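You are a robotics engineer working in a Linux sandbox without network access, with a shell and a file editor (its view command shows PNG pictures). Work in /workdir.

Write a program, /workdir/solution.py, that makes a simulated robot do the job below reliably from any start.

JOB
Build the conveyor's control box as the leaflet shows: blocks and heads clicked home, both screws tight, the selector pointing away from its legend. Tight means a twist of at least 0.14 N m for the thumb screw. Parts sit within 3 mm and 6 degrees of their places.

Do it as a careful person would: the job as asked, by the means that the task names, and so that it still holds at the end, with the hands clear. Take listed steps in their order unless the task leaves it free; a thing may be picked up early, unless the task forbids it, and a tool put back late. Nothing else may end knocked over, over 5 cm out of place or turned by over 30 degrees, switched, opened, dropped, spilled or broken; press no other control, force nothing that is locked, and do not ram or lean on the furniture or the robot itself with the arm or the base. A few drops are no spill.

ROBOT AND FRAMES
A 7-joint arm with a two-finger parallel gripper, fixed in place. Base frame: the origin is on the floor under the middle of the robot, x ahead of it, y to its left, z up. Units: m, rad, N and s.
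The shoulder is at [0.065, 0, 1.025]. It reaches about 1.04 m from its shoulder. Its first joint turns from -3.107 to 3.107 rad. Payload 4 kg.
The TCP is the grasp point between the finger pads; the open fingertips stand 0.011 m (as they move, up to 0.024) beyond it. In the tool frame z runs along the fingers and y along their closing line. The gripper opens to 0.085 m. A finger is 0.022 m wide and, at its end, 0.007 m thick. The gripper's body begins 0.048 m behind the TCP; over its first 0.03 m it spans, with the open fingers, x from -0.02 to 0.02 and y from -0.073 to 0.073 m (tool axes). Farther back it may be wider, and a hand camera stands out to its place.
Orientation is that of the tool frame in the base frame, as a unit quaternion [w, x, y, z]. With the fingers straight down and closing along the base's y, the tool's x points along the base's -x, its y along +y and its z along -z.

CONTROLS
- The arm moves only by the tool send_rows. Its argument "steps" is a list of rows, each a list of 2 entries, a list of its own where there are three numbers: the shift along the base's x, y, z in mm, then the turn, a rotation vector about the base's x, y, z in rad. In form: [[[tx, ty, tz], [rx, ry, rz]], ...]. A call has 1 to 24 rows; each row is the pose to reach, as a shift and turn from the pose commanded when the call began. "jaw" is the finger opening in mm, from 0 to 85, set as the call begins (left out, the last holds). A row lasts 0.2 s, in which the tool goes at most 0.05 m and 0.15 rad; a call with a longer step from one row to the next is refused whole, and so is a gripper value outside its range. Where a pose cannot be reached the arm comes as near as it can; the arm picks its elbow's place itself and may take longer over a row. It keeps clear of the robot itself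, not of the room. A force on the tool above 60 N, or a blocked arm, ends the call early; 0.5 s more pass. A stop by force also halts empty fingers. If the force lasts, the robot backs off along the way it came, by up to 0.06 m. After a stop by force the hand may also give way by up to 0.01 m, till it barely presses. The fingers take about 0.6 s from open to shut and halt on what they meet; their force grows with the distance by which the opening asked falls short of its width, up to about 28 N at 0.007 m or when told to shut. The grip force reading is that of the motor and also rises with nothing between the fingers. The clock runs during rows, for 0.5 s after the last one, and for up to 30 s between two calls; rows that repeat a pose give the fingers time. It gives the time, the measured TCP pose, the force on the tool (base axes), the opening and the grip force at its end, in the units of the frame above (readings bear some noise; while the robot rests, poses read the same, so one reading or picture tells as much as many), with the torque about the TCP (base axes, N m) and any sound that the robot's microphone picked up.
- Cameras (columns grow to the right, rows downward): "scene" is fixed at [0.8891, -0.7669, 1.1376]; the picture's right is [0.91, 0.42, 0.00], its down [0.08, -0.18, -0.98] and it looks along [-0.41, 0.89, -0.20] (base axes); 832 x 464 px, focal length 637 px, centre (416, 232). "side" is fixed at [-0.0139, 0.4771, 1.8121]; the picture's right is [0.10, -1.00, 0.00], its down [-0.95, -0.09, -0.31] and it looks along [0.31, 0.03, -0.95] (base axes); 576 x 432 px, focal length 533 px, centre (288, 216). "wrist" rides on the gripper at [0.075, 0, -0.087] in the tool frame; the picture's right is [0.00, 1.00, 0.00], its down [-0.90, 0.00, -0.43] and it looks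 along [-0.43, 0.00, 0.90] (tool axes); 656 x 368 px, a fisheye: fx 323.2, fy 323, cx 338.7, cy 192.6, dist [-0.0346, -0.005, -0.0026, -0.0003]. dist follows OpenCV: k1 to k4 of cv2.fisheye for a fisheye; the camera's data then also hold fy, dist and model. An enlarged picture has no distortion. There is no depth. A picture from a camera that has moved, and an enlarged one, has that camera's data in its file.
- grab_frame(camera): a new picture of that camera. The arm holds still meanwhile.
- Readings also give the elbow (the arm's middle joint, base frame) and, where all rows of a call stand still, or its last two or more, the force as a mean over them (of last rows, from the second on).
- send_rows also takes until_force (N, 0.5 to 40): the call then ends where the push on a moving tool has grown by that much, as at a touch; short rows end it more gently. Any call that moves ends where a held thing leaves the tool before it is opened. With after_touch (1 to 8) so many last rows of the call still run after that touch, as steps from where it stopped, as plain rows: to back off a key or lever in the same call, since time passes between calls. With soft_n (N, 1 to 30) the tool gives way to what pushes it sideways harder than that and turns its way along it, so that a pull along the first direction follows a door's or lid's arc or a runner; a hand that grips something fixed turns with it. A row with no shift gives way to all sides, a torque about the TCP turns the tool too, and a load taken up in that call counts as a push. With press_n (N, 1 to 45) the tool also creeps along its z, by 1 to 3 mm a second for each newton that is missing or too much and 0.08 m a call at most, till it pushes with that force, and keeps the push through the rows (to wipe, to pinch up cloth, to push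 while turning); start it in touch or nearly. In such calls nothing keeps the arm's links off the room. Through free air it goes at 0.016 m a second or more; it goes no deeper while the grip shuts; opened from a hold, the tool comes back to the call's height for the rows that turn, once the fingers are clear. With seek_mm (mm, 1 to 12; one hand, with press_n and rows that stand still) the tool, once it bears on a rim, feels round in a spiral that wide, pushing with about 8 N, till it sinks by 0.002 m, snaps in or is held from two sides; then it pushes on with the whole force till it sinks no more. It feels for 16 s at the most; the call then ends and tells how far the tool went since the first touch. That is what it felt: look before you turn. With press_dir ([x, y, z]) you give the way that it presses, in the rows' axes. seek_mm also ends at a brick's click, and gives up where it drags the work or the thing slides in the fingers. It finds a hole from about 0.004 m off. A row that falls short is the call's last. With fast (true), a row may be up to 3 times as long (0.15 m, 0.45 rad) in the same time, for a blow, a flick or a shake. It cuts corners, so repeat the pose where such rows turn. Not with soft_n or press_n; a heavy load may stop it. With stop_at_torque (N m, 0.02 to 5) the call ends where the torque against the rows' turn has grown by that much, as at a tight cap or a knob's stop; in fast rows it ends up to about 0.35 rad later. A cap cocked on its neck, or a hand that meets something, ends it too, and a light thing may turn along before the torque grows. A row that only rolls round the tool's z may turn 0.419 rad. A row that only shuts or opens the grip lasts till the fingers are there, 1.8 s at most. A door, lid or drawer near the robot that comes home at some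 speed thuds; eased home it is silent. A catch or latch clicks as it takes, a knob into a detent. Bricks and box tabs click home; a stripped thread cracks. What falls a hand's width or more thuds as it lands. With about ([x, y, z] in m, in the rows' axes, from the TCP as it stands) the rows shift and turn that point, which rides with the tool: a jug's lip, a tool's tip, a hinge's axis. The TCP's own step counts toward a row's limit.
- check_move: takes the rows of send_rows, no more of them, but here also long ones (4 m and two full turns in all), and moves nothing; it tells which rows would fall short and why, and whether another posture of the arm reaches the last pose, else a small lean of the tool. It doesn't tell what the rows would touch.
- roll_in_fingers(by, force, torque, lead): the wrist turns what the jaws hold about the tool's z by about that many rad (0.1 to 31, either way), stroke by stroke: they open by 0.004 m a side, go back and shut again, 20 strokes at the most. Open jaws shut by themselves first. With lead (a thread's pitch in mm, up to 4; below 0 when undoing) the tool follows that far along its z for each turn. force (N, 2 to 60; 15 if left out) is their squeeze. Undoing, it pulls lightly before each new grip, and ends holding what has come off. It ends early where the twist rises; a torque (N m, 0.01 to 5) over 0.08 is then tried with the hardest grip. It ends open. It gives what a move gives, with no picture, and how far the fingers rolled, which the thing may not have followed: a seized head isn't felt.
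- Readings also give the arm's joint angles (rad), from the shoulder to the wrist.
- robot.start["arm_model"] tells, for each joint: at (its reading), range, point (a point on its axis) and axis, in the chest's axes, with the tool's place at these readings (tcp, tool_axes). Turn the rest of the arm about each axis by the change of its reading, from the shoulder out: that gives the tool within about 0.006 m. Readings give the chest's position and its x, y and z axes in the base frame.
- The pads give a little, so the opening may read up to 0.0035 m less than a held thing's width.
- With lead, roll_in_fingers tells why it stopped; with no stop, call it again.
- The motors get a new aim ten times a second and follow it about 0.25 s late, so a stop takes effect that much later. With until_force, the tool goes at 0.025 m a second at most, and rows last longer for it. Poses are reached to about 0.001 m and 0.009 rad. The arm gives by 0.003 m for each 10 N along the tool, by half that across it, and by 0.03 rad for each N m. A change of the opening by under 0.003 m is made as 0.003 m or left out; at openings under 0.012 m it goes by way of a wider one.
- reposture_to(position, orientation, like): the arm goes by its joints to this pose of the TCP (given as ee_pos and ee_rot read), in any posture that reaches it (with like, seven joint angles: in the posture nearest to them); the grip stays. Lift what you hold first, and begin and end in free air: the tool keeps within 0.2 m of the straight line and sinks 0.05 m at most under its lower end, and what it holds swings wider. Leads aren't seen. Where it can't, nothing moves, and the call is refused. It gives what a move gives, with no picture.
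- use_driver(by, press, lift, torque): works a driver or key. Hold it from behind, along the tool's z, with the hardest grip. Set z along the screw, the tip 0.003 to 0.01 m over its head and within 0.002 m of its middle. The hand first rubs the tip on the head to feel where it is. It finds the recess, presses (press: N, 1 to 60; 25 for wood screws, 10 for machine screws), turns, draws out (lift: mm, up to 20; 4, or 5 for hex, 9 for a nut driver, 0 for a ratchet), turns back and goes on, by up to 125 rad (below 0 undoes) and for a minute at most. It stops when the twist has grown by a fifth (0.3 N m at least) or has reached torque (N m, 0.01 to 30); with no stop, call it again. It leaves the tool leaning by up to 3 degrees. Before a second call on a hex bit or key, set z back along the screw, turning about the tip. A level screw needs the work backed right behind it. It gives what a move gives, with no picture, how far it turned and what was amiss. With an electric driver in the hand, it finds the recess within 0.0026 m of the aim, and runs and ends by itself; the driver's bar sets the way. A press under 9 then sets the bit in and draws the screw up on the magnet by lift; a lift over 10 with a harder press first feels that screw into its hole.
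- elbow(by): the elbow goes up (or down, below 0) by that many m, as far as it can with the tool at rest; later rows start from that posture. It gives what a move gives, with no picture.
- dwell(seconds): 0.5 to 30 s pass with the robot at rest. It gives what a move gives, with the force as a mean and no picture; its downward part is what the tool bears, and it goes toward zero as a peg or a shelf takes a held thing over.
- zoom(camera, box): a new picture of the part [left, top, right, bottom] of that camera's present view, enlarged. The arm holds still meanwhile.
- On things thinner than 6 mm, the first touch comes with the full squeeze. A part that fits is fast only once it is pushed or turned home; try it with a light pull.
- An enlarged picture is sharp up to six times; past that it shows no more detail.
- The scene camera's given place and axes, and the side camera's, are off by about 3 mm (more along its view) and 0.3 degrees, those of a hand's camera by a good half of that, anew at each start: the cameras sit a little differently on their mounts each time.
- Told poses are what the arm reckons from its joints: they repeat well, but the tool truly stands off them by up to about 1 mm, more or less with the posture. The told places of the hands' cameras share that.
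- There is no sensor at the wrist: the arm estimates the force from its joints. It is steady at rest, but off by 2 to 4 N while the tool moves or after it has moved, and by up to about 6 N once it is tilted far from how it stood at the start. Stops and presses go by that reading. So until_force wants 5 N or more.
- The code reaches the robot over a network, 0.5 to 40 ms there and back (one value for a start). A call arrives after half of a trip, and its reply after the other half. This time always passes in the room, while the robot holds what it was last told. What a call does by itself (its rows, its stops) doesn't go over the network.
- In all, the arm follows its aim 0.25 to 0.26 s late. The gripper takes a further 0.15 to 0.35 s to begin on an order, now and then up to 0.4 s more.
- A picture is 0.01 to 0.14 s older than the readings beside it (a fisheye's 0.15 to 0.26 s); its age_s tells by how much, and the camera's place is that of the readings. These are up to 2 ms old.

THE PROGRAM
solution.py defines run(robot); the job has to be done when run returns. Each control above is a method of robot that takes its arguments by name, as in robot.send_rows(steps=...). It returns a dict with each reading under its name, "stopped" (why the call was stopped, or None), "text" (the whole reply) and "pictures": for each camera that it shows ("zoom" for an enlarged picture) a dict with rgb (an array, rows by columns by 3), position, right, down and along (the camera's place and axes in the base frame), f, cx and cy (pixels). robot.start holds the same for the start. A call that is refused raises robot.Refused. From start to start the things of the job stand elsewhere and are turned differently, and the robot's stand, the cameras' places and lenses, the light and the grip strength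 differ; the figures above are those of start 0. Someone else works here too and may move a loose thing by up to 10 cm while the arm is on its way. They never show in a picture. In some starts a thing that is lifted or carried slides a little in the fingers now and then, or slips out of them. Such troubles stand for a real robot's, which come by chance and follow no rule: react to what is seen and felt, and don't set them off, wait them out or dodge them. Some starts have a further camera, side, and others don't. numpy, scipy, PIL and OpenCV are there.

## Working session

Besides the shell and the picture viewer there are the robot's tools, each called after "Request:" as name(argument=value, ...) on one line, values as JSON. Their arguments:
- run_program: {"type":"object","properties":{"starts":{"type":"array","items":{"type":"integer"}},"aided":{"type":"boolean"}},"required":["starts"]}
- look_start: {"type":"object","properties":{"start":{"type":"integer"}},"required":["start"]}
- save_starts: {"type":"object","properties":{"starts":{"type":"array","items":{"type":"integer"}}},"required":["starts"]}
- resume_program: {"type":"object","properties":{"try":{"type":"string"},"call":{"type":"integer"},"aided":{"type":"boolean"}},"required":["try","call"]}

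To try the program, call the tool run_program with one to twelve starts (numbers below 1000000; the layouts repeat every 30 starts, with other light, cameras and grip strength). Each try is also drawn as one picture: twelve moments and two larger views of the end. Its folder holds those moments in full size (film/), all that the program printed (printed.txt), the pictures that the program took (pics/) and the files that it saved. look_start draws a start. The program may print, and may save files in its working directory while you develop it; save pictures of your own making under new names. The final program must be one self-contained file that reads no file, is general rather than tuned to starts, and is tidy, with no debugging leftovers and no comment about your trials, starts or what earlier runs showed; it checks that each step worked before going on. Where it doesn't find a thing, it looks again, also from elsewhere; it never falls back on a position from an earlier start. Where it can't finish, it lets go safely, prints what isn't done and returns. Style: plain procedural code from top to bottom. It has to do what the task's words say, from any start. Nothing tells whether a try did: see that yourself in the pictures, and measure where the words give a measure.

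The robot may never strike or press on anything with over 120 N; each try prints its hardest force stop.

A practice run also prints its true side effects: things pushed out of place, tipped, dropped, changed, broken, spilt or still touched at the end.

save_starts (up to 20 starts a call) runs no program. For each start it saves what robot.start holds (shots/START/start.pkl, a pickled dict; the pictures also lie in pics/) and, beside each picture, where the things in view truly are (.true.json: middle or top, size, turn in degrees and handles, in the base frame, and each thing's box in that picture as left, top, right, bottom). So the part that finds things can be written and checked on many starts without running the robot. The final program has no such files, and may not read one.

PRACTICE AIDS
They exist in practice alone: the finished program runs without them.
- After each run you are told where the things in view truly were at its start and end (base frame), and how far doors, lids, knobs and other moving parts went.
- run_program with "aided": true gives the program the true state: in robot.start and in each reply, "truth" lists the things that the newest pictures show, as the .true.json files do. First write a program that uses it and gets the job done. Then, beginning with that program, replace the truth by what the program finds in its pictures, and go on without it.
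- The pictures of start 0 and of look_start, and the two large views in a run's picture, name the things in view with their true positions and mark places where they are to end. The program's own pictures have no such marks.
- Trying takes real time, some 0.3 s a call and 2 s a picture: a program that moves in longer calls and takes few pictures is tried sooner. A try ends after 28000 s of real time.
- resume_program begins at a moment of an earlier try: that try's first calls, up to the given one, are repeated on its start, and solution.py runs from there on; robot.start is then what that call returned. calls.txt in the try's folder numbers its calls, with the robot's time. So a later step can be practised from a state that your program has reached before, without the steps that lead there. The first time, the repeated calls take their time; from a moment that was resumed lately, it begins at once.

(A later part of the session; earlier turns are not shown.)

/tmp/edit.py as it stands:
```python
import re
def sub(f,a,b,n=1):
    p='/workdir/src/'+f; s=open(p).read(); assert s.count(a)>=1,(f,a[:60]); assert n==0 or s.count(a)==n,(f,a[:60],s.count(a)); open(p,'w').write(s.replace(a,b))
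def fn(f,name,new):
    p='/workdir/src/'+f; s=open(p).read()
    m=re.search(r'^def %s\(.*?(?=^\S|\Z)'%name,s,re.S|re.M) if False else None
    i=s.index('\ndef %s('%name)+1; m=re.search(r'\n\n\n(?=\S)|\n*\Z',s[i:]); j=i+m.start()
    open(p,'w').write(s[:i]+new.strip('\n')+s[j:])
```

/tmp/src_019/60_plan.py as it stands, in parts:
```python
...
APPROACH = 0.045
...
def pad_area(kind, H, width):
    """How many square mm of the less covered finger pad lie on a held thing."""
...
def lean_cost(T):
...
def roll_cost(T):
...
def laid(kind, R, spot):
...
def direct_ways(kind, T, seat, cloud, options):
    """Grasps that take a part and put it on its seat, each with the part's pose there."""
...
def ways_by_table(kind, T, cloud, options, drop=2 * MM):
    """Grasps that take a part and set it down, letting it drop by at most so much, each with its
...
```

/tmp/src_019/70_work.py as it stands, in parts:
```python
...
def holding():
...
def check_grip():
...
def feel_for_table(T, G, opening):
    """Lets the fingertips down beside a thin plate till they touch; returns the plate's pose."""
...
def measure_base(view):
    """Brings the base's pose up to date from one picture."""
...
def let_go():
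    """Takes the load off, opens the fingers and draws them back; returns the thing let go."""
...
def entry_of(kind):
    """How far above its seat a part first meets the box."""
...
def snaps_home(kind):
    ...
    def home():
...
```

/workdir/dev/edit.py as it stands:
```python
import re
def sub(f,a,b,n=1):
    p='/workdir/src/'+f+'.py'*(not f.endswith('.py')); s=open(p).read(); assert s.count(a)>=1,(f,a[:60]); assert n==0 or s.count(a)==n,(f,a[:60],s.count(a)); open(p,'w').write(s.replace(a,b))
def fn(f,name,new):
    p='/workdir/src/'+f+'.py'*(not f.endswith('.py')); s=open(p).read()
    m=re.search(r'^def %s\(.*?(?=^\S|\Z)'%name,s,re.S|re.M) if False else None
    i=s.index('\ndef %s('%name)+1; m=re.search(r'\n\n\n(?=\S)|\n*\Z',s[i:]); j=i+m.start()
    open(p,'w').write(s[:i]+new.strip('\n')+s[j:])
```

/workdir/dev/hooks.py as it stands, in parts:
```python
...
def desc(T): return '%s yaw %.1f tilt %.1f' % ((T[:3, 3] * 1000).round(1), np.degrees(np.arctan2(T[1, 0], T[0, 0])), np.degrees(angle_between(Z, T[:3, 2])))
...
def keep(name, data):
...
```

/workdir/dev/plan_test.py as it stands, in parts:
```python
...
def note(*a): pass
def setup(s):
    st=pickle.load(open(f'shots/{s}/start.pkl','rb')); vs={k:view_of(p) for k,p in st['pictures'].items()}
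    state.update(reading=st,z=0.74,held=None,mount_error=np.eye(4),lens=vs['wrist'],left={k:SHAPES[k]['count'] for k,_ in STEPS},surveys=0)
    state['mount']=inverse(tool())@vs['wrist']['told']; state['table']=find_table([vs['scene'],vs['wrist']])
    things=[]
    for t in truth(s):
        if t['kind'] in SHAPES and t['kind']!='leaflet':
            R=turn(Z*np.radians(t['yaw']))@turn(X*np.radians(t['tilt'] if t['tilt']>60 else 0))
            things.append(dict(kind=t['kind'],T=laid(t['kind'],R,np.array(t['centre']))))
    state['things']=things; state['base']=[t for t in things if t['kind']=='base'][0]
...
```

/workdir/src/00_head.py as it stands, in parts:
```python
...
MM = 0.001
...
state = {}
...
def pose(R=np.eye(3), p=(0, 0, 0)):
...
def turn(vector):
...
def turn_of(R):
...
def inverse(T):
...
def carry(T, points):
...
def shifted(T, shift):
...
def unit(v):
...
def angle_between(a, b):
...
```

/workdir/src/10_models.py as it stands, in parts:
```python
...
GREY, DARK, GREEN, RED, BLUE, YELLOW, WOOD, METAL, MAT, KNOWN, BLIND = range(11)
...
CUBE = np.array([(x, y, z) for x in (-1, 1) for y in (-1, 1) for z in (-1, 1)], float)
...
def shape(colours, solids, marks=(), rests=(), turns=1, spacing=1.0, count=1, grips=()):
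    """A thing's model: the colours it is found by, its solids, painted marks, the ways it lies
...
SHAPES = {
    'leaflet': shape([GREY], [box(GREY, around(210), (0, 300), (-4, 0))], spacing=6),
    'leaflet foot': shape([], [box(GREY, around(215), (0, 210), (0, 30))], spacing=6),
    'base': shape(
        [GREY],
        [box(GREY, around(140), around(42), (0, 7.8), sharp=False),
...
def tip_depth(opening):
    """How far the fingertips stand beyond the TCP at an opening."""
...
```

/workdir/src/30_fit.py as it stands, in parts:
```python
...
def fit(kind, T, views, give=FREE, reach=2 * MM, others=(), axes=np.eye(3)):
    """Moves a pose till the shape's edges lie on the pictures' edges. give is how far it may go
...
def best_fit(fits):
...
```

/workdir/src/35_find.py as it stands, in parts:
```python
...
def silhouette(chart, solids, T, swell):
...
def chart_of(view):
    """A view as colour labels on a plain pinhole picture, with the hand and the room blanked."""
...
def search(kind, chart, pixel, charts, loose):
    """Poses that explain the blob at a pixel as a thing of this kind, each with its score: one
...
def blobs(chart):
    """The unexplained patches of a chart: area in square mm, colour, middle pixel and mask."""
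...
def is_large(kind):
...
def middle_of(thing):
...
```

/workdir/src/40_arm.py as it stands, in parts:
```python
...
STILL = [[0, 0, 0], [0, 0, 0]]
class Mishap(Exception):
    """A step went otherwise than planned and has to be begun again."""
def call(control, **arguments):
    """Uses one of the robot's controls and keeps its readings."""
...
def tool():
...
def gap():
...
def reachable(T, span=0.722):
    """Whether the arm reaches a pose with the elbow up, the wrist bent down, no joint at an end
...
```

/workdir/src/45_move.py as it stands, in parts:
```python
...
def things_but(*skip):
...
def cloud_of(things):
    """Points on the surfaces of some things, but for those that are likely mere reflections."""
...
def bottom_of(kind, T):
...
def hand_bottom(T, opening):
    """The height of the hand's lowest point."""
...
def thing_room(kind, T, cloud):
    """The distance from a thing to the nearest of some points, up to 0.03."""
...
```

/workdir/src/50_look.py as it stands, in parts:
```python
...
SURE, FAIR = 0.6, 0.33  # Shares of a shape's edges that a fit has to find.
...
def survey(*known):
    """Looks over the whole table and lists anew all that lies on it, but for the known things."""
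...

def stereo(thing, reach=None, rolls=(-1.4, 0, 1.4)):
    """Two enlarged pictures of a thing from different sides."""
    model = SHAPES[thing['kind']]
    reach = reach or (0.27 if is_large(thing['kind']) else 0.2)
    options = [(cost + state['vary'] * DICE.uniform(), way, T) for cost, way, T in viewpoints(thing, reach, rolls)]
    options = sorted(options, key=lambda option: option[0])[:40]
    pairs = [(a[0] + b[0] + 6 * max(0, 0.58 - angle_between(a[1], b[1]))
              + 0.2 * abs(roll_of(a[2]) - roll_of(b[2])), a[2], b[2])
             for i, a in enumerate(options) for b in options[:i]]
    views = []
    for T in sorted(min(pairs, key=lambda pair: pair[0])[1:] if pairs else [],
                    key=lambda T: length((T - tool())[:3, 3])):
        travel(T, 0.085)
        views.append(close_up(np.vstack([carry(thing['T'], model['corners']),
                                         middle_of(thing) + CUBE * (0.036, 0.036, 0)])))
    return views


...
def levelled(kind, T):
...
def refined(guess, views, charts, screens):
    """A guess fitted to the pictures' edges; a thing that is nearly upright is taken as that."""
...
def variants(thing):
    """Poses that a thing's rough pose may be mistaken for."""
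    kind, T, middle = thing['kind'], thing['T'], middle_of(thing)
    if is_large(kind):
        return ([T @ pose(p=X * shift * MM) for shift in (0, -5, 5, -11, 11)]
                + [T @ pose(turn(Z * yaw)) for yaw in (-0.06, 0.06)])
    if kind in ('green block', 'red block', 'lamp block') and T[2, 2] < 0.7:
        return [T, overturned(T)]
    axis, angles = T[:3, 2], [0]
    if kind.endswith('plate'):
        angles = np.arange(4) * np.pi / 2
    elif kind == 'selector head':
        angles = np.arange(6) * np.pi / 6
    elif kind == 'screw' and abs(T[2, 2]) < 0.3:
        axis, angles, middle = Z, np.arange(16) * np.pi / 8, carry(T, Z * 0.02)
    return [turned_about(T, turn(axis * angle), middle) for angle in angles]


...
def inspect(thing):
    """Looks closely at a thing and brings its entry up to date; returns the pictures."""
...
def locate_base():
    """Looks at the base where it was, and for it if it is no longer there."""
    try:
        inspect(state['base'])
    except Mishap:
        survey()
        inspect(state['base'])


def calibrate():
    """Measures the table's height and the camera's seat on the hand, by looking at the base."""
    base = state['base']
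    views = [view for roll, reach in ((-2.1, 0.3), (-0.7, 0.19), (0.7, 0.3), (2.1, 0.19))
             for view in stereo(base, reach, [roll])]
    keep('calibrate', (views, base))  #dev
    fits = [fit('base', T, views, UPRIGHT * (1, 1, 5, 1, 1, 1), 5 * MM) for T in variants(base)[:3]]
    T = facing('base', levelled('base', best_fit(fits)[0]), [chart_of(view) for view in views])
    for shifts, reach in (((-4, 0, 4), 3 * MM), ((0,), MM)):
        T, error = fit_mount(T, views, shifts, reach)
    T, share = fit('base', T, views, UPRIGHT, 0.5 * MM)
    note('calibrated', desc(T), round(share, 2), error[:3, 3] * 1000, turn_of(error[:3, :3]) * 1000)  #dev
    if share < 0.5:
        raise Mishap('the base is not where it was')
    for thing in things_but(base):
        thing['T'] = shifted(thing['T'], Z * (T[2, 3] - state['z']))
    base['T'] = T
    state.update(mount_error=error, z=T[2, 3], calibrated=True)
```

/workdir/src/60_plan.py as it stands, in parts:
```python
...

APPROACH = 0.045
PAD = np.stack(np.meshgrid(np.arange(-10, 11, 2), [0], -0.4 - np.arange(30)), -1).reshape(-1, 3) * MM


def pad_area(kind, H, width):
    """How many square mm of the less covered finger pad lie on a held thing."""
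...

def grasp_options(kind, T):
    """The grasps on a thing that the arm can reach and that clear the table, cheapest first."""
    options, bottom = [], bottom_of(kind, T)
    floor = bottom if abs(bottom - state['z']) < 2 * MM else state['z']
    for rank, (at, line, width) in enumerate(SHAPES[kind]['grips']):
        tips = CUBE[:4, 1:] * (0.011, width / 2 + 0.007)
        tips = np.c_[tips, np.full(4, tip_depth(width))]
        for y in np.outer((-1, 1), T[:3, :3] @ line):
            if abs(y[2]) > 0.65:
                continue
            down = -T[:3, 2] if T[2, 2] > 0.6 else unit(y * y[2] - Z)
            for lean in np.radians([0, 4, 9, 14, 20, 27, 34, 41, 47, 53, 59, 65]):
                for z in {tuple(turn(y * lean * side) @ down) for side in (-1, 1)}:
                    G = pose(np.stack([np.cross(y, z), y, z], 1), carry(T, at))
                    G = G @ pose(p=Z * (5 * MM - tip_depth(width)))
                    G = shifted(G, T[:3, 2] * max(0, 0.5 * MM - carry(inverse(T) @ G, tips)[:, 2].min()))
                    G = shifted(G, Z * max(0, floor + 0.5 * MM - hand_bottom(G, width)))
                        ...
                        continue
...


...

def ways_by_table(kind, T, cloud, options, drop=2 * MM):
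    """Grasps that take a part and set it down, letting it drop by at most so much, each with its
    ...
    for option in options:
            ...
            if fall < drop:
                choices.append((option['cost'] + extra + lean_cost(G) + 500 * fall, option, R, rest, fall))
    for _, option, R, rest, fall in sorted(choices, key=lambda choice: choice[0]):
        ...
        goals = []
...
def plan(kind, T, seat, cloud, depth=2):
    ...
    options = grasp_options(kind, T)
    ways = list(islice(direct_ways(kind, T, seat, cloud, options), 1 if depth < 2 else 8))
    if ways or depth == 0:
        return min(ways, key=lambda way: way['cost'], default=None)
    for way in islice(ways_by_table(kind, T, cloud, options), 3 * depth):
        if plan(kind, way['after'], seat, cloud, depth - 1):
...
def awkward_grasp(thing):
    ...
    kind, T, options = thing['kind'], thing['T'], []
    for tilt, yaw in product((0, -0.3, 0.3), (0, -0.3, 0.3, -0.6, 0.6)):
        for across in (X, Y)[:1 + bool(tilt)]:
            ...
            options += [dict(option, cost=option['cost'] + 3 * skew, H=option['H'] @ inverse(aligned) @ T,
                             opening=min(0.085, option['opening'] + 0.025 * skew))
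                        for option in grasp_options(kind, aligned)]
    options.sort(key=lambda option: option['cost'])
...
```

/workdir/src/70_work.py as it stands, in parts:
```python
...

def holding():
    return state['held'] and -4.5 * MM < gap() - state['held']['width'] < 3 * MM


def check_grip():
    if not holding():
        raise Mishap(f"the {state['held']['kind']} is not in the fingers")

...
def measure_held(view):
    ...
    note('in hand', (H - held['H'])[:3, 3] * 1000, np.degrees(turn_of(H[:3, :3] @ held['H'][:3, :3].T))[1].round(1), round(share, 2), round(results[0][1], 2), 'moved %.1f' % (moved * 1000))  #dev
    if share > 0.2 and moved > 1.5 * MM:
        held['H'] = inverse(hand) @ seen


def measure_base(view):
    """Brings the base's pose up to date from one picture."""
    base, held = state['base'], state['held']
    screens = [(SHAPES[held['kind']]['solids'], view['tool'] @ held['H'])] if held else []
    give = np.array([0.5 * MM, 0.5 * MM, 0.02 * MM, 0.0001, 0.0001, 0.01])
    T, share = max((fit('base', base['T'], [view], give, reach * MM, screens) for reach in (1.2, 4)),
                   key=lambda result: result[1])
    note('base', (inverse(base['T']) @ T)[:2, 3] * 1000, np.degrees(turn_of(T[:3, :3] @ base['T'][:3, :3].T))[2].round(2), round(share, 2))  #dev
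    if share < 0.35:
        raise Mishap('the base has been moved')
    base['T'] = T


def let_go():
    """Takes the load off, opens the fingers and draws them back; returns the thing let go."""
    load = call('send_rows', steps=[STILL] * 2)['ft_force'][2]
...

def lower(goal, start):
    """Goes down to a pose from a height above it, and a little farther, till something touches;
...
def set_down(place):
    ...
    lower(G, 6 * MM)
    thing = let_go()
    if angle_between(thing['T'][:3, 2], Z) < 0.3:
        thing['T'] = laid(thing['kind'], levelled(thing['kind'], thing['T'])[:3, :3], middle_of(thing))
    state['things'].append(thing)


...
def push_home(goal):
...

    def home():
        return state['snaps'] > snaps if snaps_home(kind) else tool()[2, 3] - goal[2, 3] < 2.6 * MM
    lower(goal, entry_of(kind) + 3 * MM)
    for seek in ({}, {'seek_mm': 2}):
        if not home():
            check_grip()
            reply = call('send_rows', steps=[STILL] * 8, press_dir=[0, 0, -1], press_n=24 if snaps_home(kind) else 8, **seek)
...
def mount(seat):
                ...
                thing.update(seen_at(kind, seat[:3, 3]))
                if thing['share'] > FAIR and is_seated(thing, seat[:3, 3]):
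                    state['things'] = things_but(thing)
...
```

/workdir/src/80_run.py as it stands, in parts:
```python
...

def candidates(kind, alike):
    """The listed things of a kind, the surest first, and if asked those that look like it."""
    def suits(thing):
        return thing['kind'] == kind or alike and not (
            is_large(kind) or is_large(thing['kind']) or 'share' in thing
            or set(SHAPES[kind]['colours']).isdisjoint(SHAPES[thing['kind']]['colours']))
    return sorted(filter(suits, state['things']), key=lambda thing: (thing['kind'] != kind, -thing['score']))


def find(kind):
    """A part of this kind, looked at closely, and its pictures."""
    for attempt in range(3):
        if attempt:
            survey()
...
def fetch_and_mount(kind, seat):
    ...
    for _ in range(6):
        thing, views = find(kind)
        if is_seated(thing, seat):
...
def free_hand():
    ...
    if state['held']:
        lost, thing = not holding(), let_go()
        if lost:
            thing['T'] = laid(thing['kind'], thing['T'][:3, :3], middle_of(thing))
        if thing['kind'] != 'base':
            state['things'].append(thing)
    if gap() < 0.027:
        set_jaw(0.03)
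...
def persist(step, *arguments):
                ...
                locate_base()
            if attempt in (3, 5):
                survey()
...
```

View /tmp/a.png

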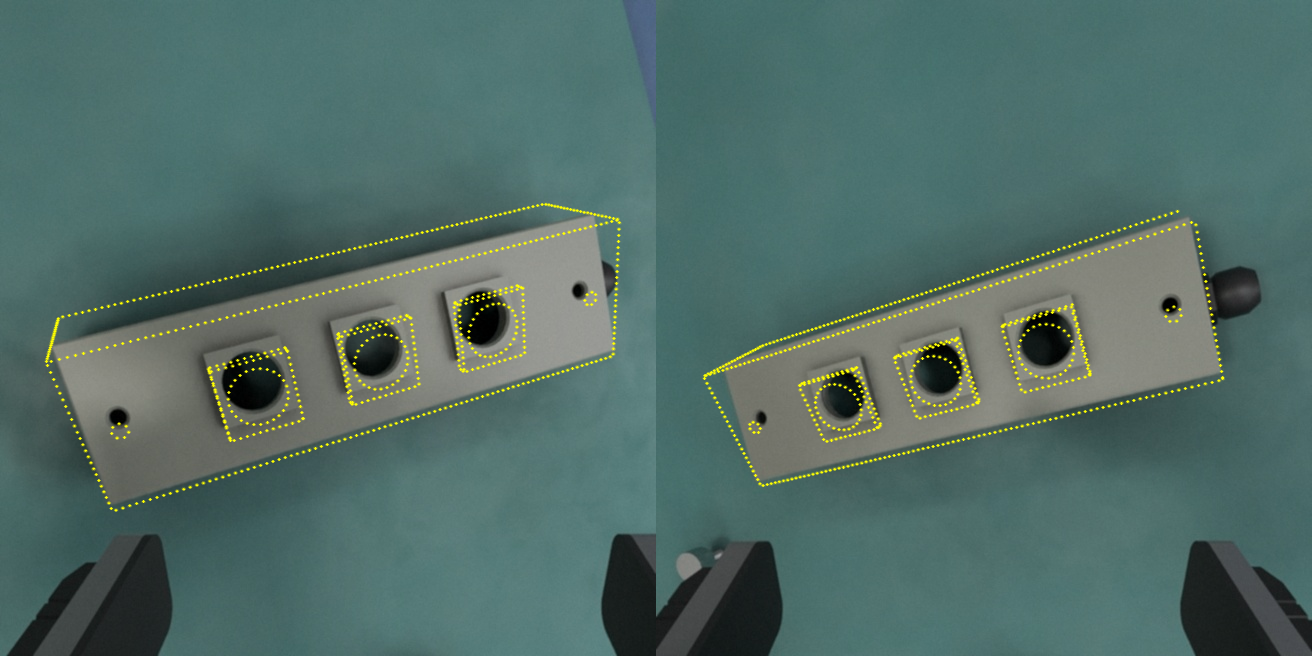

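```bash
cd /workdir; export OPENBLAS_NUM_THREADS=1; cat > /tmp/e2.py <<'E'
exec(open('dev/edit.py').read())
# ---- holding, measuring
fn('70_work','holding','''def holding():
    held = state['held']
    return held and -4.5 * MM < gap() - held['width'] < 3 * MM + held.get('slack', 0)
''')
sub('70_work',"""    if share > 0.2 and moved > 1.5 * MM:
        held['H'] = inverse(hand) @ seen
""","""    if share > 0.2 and moved > 1.5 * MM:
        # One picture tells little about depth, and only a push moves a part up in the fingers.
        middle = carry(seen, SHAPES[kind]['middle'])
        risen = (carry(T, SHAPES[kind]['middle']) - middle) @ axes[:, 2] - 1.2 * MM
        if risen > 0 and not held.get('pushed'):
            sight = unit(middle - view['camera'][:3, 3])
            seen = shifted(seen, sight * risen / max(sight @ axes[:, 2], 0.5))
        held['H'] = inverse(hand) @ seen
""")
fn('70_work','measure_base','''def measure_base(view):
    """Brings the base's pose up to date from one picture."""
    base, held = state['base'], state['held']
    screens = [(SHAPES[held['kind']]['solids'], view['tool'] @ held['H'])] if held else []
    give = np.array([0.5 * MM, 0.5 * MM, 0.02 * MM, 0.0001, 0.0001, 0.007])
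    fits = [fit('base', base['T'], [view], give, reach * MM, screens) for reach in (1.2, 4)]
    if best_fit(fits)[1] < 0.55:
        fits += [fit('base', base['T'] @ pose(p=(x * MM, y * MM, 0)), [view], give, 1.2 * MM, screens)
                 for x, y in product((-2, 0, 2), (-3, -1.5, 0, 1.5, 3))]
    T, share = best_fit(fits)
    note('base', (inverse(base['T']) @ T)[:2, 3] * 1000, np.degrees(turn_of(T[:3, :3] @ base['T'][:3, :3].T))[2].round(2), round(share, 2), len(fits))  #dev
    if share < 0.38:
        raise Mishap('the base has been moved')
    base['T'] = T
''')
sub('70_work',"""def lower(goal, start):""",'''def fallen(thing):
    """A thing that was let go, where it is likely to have come to rest."""
    kind, T = thing['kind'], thing['T']
    if angle_between(T[:3, 2], Z) < 0.6:
        T = levelled(kind, T)
    below = cloud_of([other for other in state['things'] if is_large(other['kind'])])
    while bottom_of(kind, T) > state['z'] + MM and thing_room(kind, T, below) > 0:
        T = shifted(T, -Z * MM)
    return dict(thing, T=shifted(T, Z * max(0, state['z'] - bottom_of(kind, T))))


def lower(goal, start):''')
sub('70_work',"""    thing = let_go()
    if angle_between(thing['T'][:3, 2], Z) < 0.3:
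        thing['T'] = laid(thing['kind'], levelled(thing['kind'], thing['T'])[:3, :3], middle_of(thing))
    state['things'].append(thing)
""","""    state['things'].append(fallen(let_go()))
""")
sub('80_run',"""        lost, thing = not holding(), let_go()
        if lost:
            thing['T'] = laid(thing['kind'], thing['T'][:3, :3], middle_of(thing))
        if thing['kind'] != 'base':
            state['things'].append(thing)
""","""        thing = let_go()
        if thing['kind'] != 'base':
            state['things'].append(fallen(thing))
""")
sub('70_work',"""    def home():
        return state['snaps'] > snaps if snaps_home(kind) else tool()[2, 3] - goal[2, 3] < 2.6 * MM
    lower(goal, entry_of(kind) + 3 * MM)
""","""    def home():
        if snaps_home(kind):
            return state['snaps'] > snaps
        return tool()[2, 3] - goal[2, 3] < max(2.6 * MM, touch - 0.65 * entry_of(kind))
    touch = lower(goal, entry_of(kind) + 3 * MM)
""")
sub('70_work',"""            check_grip()
            reply = call('send_rows', steps=[STILL] * 8,""","""            check_grip()
            state['held']['pushed'] = True
            reply = call('send_rows', steps=[STILL] * 8,""")
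sub('70_work',"if thing['share'] > FAIR and is_seated","if thing['share'] > (0.52 if kind.endswith('plate') else FAIR) and is_seated")
sub('70_work',"""    if kind.endswith('plate'):
        T = feel_for_table(""","""    if kind.endswith('plate') and hand_bottom(G, way['width']) < state['z'] + 2 * MM:
        T = feel_for_table(""")
# ---- planning
fn('60_plan','grasp_options','''def is_propped(kind, T):
    """Whether a plate lies so that the fingertips can pass its lower face."""
    return kind.endswith('plate') and carry(T, SHAPES[kind]['corners'])[:, 2].max() > state['z'] + 7 * MM


def tool_frames(T, line):
    """Turns of the tool that close along a line of a thing, from upright to leaning far."""
    for y in np.outer((-1, 1), T[:3, :3] @ line):
        if abs(y[2]) < 0.65:
            down = -T[:3, 2] if T[2, 2] > 0.6 else unit(y * y[2] - Z)
            for lean in LEANS:
                z = turn(y * lean) @ down
                yield np.stack([np.cross(y, z), y, z], 1)


def grasp_options(kind, T):
    """The grasps on a thing that the arm can reach and that clear the table, cheapest first."""
    options, bottom, grips = [], bottom_of(kind, T), SHAPES[kind]['grips']
    floor = bottom if abs(bottom - state['z']) < 2 * MM else state['z']
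    sinks = np.array([0, 2, 4.5] if is_propped(kind, T) else [0]) * MM
    for rank, (at, line, width) in enumerate(grips):
        tips = np.c_[CUBE[:4, 1:] * (0.011, width / 2 + 0.007), np.full(4, tip_depth(width))]
        for R, sink in product(tool_frames(T, line), sinks):
            G = pose(R, carry(T, at)) @ pose(p=Z * (5 * MM - tip_depth(width)))
            lowest = carry(inverse(T) @ G, tips)[:, 2].min()
            G = shifted(G, T[:3, 2] * (max(0, 0.5 * MM - lowest) - sink))
            G = shifted(G, Z * max(0, floor + 0.5 * MM - hand_bottom(G, width)))
            if not (reachable(G) and reachable(G @ pose(p=-Z * APPROACH))):
                continue
            for lift in np.array([0, 1, 3, 6]) * MM:
                H = inverse(shifted(G, Z * lift)) @ T
                area = pad_area(kind, H, width)
                if area > 5:
                    cost = lean_cost(G) + roll_cost(G) + 20 / area + 50 * lift
                    cost += 0.6 * rank * (len(grips) == 2)
                    cost += 400 * carry(inverse(H), tips)[:, 2].mean() * (len(sinks) > 1)
                    options += [dict(cost=cost + extra, H=H, width=width, opening=width + spare,
                                     at=at, line=T[:3, :3].T @ R[:, 1], margin=margin)
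                                for extra, spare, margin in OPENINGS]
    return sorted(options, key=lambda option: option['cost'])
''')
sub('60_plan',"APPROACH = 0.045\n","""APPROACH = 0.045
LEANS = np.unique(np.outer((-1, 1), np.radians([0, 4, 9, 14, 20, 27, 34, 41, 47, 53, 59, 65])))
# How wide the fingers may open for a grasp: the cost, the spare width, the room that they need.
OPENINGS = (0, 0.014, 3 * MM), (1.2, 0.007, 0.3 * MM)
""")
sub('60_plan',"""    ways = list(islice(direct_ways(kind, T, seat, cloud, options), 1 if depth < 2 else 8))
""","""    propped = is_propped(kind, T)
    ways = list(islice(direct_ways(kind, T, seat, cloud, options), 0 if propped else 1 if depth < 2 else 8))
""")
sub('60_plan',"islice(ways_by_table(kind, T, cloud, options), 3 * depth)","islice(ways_by_table(kind, T, cloud, options, (6 if propped else 2) * MM), 3 * depth)")
sub('60_plan',"cloud, options, drop=2 * MM):","cloud, options, drop):")
sub('60_plan',"lean_cost(G) + 500 * fall","lean_cost(G) + 200 * fall")
sub('60_plan',"product((0, -0.3, 0.3), (0,","product((0, -0.3, 0.3, -0.55, 0.55), (0,")
sub('60_plan',"""                             opening=min(0.085, option['opening'] + 0.025 * skew))
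""","""                             opening=min(0.085, option['opening'] + 0.025 * skew), slack=0.035 * skew)
""")
# ---- finding
sub('50_look','''def stereo(thing, reach=None, rolls=(-1.4, 0, 1.4)):
    """Two enlarged pictures of a thing from different sides."""''','''def stereo(thing, reach=None, rolls=(-1.4, 0, 1.4), field=0.036):
    """Two enlarged pictures of a thing, and of a field around it, from different sides."""''')
sub('50_look',"CUBE * (0.036, 0.036, 0)","CUBE * (field, field, 0)")
sub('50_look','''def calibrate():''','''def contrast_chart(view):
    """A chart that shows only what is much lighter or darker than the box around it."""
    chart, base = chart_of(view), state['base']
    labels = chart['labels']
    light = cv2.resize(cv2.cvtColor(view['rgb'], cv2.COLOR_RGB2GRAY), labels.shape[::-1],
                       interpolation=cv2.INTER_AREA)
    odd = np.abs(np.log((light + 8.0) / (cv2.medianBlur(light, 99) + 8.0))) > 0.22
    plain = ~odd & (labels < GREEN) & silhouette(chart, SHAPES['base']['solids'], base['T'], MM)
    labels[plain] = MAT
    return chart


def look_on_box(kind, seat):
    """Lists a grey part that has fallen on the box, where its colour does not give it away."""
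    base, best = state['base'], dict(share=0.45)
    screens = [(SHAPES['base']['solids'], base['T'])]
    for x in (-0.09, 0, 0.09):
        views = stereo(dict(kind=kind, T=base['T'] @ pose(p=(x, 0, seat[2]))), 0.23, field=0.06)
        keep('box', (views, kind, seat, base, things_but(base)))  #dev
        charts = [contrast_chart(view) for view in views]
        patches = sorted(((blob, chart) for chart in charts for blob in blobs(chart) if blob[1] == GREY),
                         key=lambda patch: -patch[0][0])
        guesses = [dict(kind=kind, T=base['T'] @ pose(p=seat))]
        for (_, _, pixel, _), chart in patches[:4]:
            guesses += sorted(search(kind, chart, pixel, charts, True), key=lambda guess: guess['score'])[-2:]
        results = [refined(dict(guess, T=T), views, charts, screens) for guess in guesses for T in variants(guess)]
        best = max(results + [best], key=lambda result: result['share'])
        note('on the box', x, 'T' in best and desc(best['T']), round(best['share'], 2))  #dev
    if 'T' in best:
        state['things'].append(dict(best, score=np.inf))


def calibrate():''')
fn('80_run','candidates','''def candidates(kind, alike):
    """The listed things of a kind, first those in the way at the box, then the surest, and if asked
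    also those that look like it."""
    def suits(thing):
        return thing['kind'] == kind or alike and not (
            is_large(kind) or is_large(thing['kind']) or 'share' in thing
            or set(SHAPES[kind]['colours']).isdisjoint(SHAPES[thing['kind']]['colours']))

    def rank(thing):
        room = thing_room('base', state['base']['T'], cloud_of([thing]))
        return thing['kind'] != kind, room, -thing['score']
    return sorted(filter(suits, state['things']), key=rank)
''')
fn('80_run','find','''def is_missing(kind):
    listed = [thing for thing in candidates(kind, False) if not thing.get('doubtful')]
    return len(listed) < state['left'][kind]


def find(kind, seat):
    """A part of this kind, looked at closely, and its pictures. One that is missing is looked for
    first, since it may be in the way."""
    for where in ('list', 'table', 'box', 'last'):
        if where in ('table', 'last'):
            locate_base()
            survey(state['base'])
        elif where == 'box' and GREY in SHAPES[kind]['colours'] and not is_large(kind):
            look_on_box(kind, seat)
        for thing in candidates(kind, where != 'list'):
            if where == 'list' and is_missing(kind):
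                break
            try:
                views = inspect(thing)
            except Mishap as mishap:
                note('find:', mishap)  #dev
                continue
            if thing['kind'] == kind and (where == 'last' or not is_missing(kind)):
                return thing, views
    raise Mishap(f'no {kind} is to be seen')
''')
sub('80_run',"thing, views = find(kind)","thing, views = find(kind, seat)")
sub('80_run',"""                survey()
                locate_base()
""","""                survey(state['base'])
""")
sub('80_run',"if attempt in (3, 5):","if attempt in (3, 5) and state['calibrated']:")
E
python3 /tmp/e2.py; python3 dev/build.py; sed -i 's/surveys=0/vary=0/' dev/plan_test.py; (python3 dev/plan_test.py 0 1 2 3 4 5 6 7 8 9 10 11 12 13 14 > /tmp/o1 2>&1 &  python3 dev/plan_test.py 15 16 17 18 19 20 21 22 23 24 25 26 27 28 29 > /tmp/o2 2>&1; wait); cat /tmp/o1 /tmp/o2 | sed 's/\[[^]]*\]//; s/[a-z ]* r0.[0-9]* lean0 c[0-9.]*  [0-9]*s;\?//g' | cut -c1-200
```

```text
0 11  28 white plate r0.84 lean34 c2.8 P 1s;
1 11  27s lamp block r0.81 lean20 c1.1 P 1s;
2 11  27
3 11  25s yellow plate r0.83 lean27 c3.0 P 1s;
4 11  23 white plate r0.86 lean34 c3.4 P 1s; yellow plate r0.84 lean27 c3.0 P 1s;
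5 11  25s lamp block r0.84 lean27 c1.4 P 1s;
6 11  24
7 11  20s green plate r0.85 lean34 c3.4 P 1s;
8 11  24
9 11  21s terminal block r0.83 lean34 c1.8 P 1s;
10 11  27s lamp block r0.81 lean20 c0.6 P 1s; green plate r0.82 lean20 c2.2 P 1s;
11 11  21
12 11  28s green plate r0.79 lean20 c1.6 P 1s;
13 11  31
14 11  26s cover NONE r=0.79; green plate r0.88 lean34 c2.8 P 1s; white plate r0.82 lean27 c3.0 P 1s;
15 11  26
16 11  32s green block r0.75 lean9 c0.8 P 3s; red block r0.86 lean41 c2.2 P 1s; terminal block r0.77 lean9 c0.8 P 3s;
17 11  28s green block r0.78 lean20 c0.6 P 1s;
18 11  27s red block r0.85 lean27 c1.4 P 1s; terminal block r0.77 lean14 c0.9 P 1s;
19 11  25s red block r0.80 lean20 c0.6 P 1s;
20 11  27
21 11  22
22 11  25
23 11  30
24 11  29s green block r0.80 lean27 c0.9 P 1s;
25 11  46s green block r0.62 lean9 c1.1  3s; terminal block r0.81 lean20 c0.6 P 1s; cover r0.78 lean14 c0.3 P 2s; screw r0.55 lean9 c0.5  8s; screw r0.44 lean4 c0.3  4s; green plate r0.67 lean0 c0.3 P
26 11  29s screw r0.64 lean53 c2.7 P 7s;
27 11  28
28 11  25
29 11  25
```

```bash
cd /workdir; ls; ls src dev runs; wc -l src/* solution.py
```

```text
dev
pics
runs
shots
solution.py
src
start0
dev:
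E0.npy
build.py
cal1.py
dims.py
edit.py
fk.py
hooks.py
kept.py
layouts.py
lib0.py
lying_test.py
mont.py
plan_test.py
rec.py
rec2.py
rect.py
t_base.py
t_geom.py
t_p1.py
t_p2.py
t_p3.py
t_p4.py
t_survey.py
tri.py

runs:
003_start0
004_start0
005_start0
006_start0
007_start1
007_start18
007_start23
007_start26
007_start3
007_start9
008_start0
009_start0
010_start0
011_start0
012_start0
013_start0
014_start0
015_start0
016_start0
017_start1
018_start0
018_start18
018_start23
018_start25
018_start26
018_start3
018_start4
018_start9
019_start10
019_start14
019_start16
019_start18
019_start19
019_start2
019_start25
019_start26
019_start28
019_start33
019_start5
019_start7

src:
00_head.py
10_models.py
20_camera.py
30_fit.py
35_find.py
40_arm.py
45_move.py
50_look.py
60_plan.py
70_work.py
80_run.py
    90 src/00_head.py
   249 src/10_models.py
    77 src/20_camera.py
   147 src/30_fit.py
   213 src/35_find.py
   202 src/40_arm.py
    95 src/45_move.py
   288 src/50_look.py
   206 src/60_plan.py
   353 src/70_work.py
   154 src/80_run.py
  2111 solution.py
  4185 total
```

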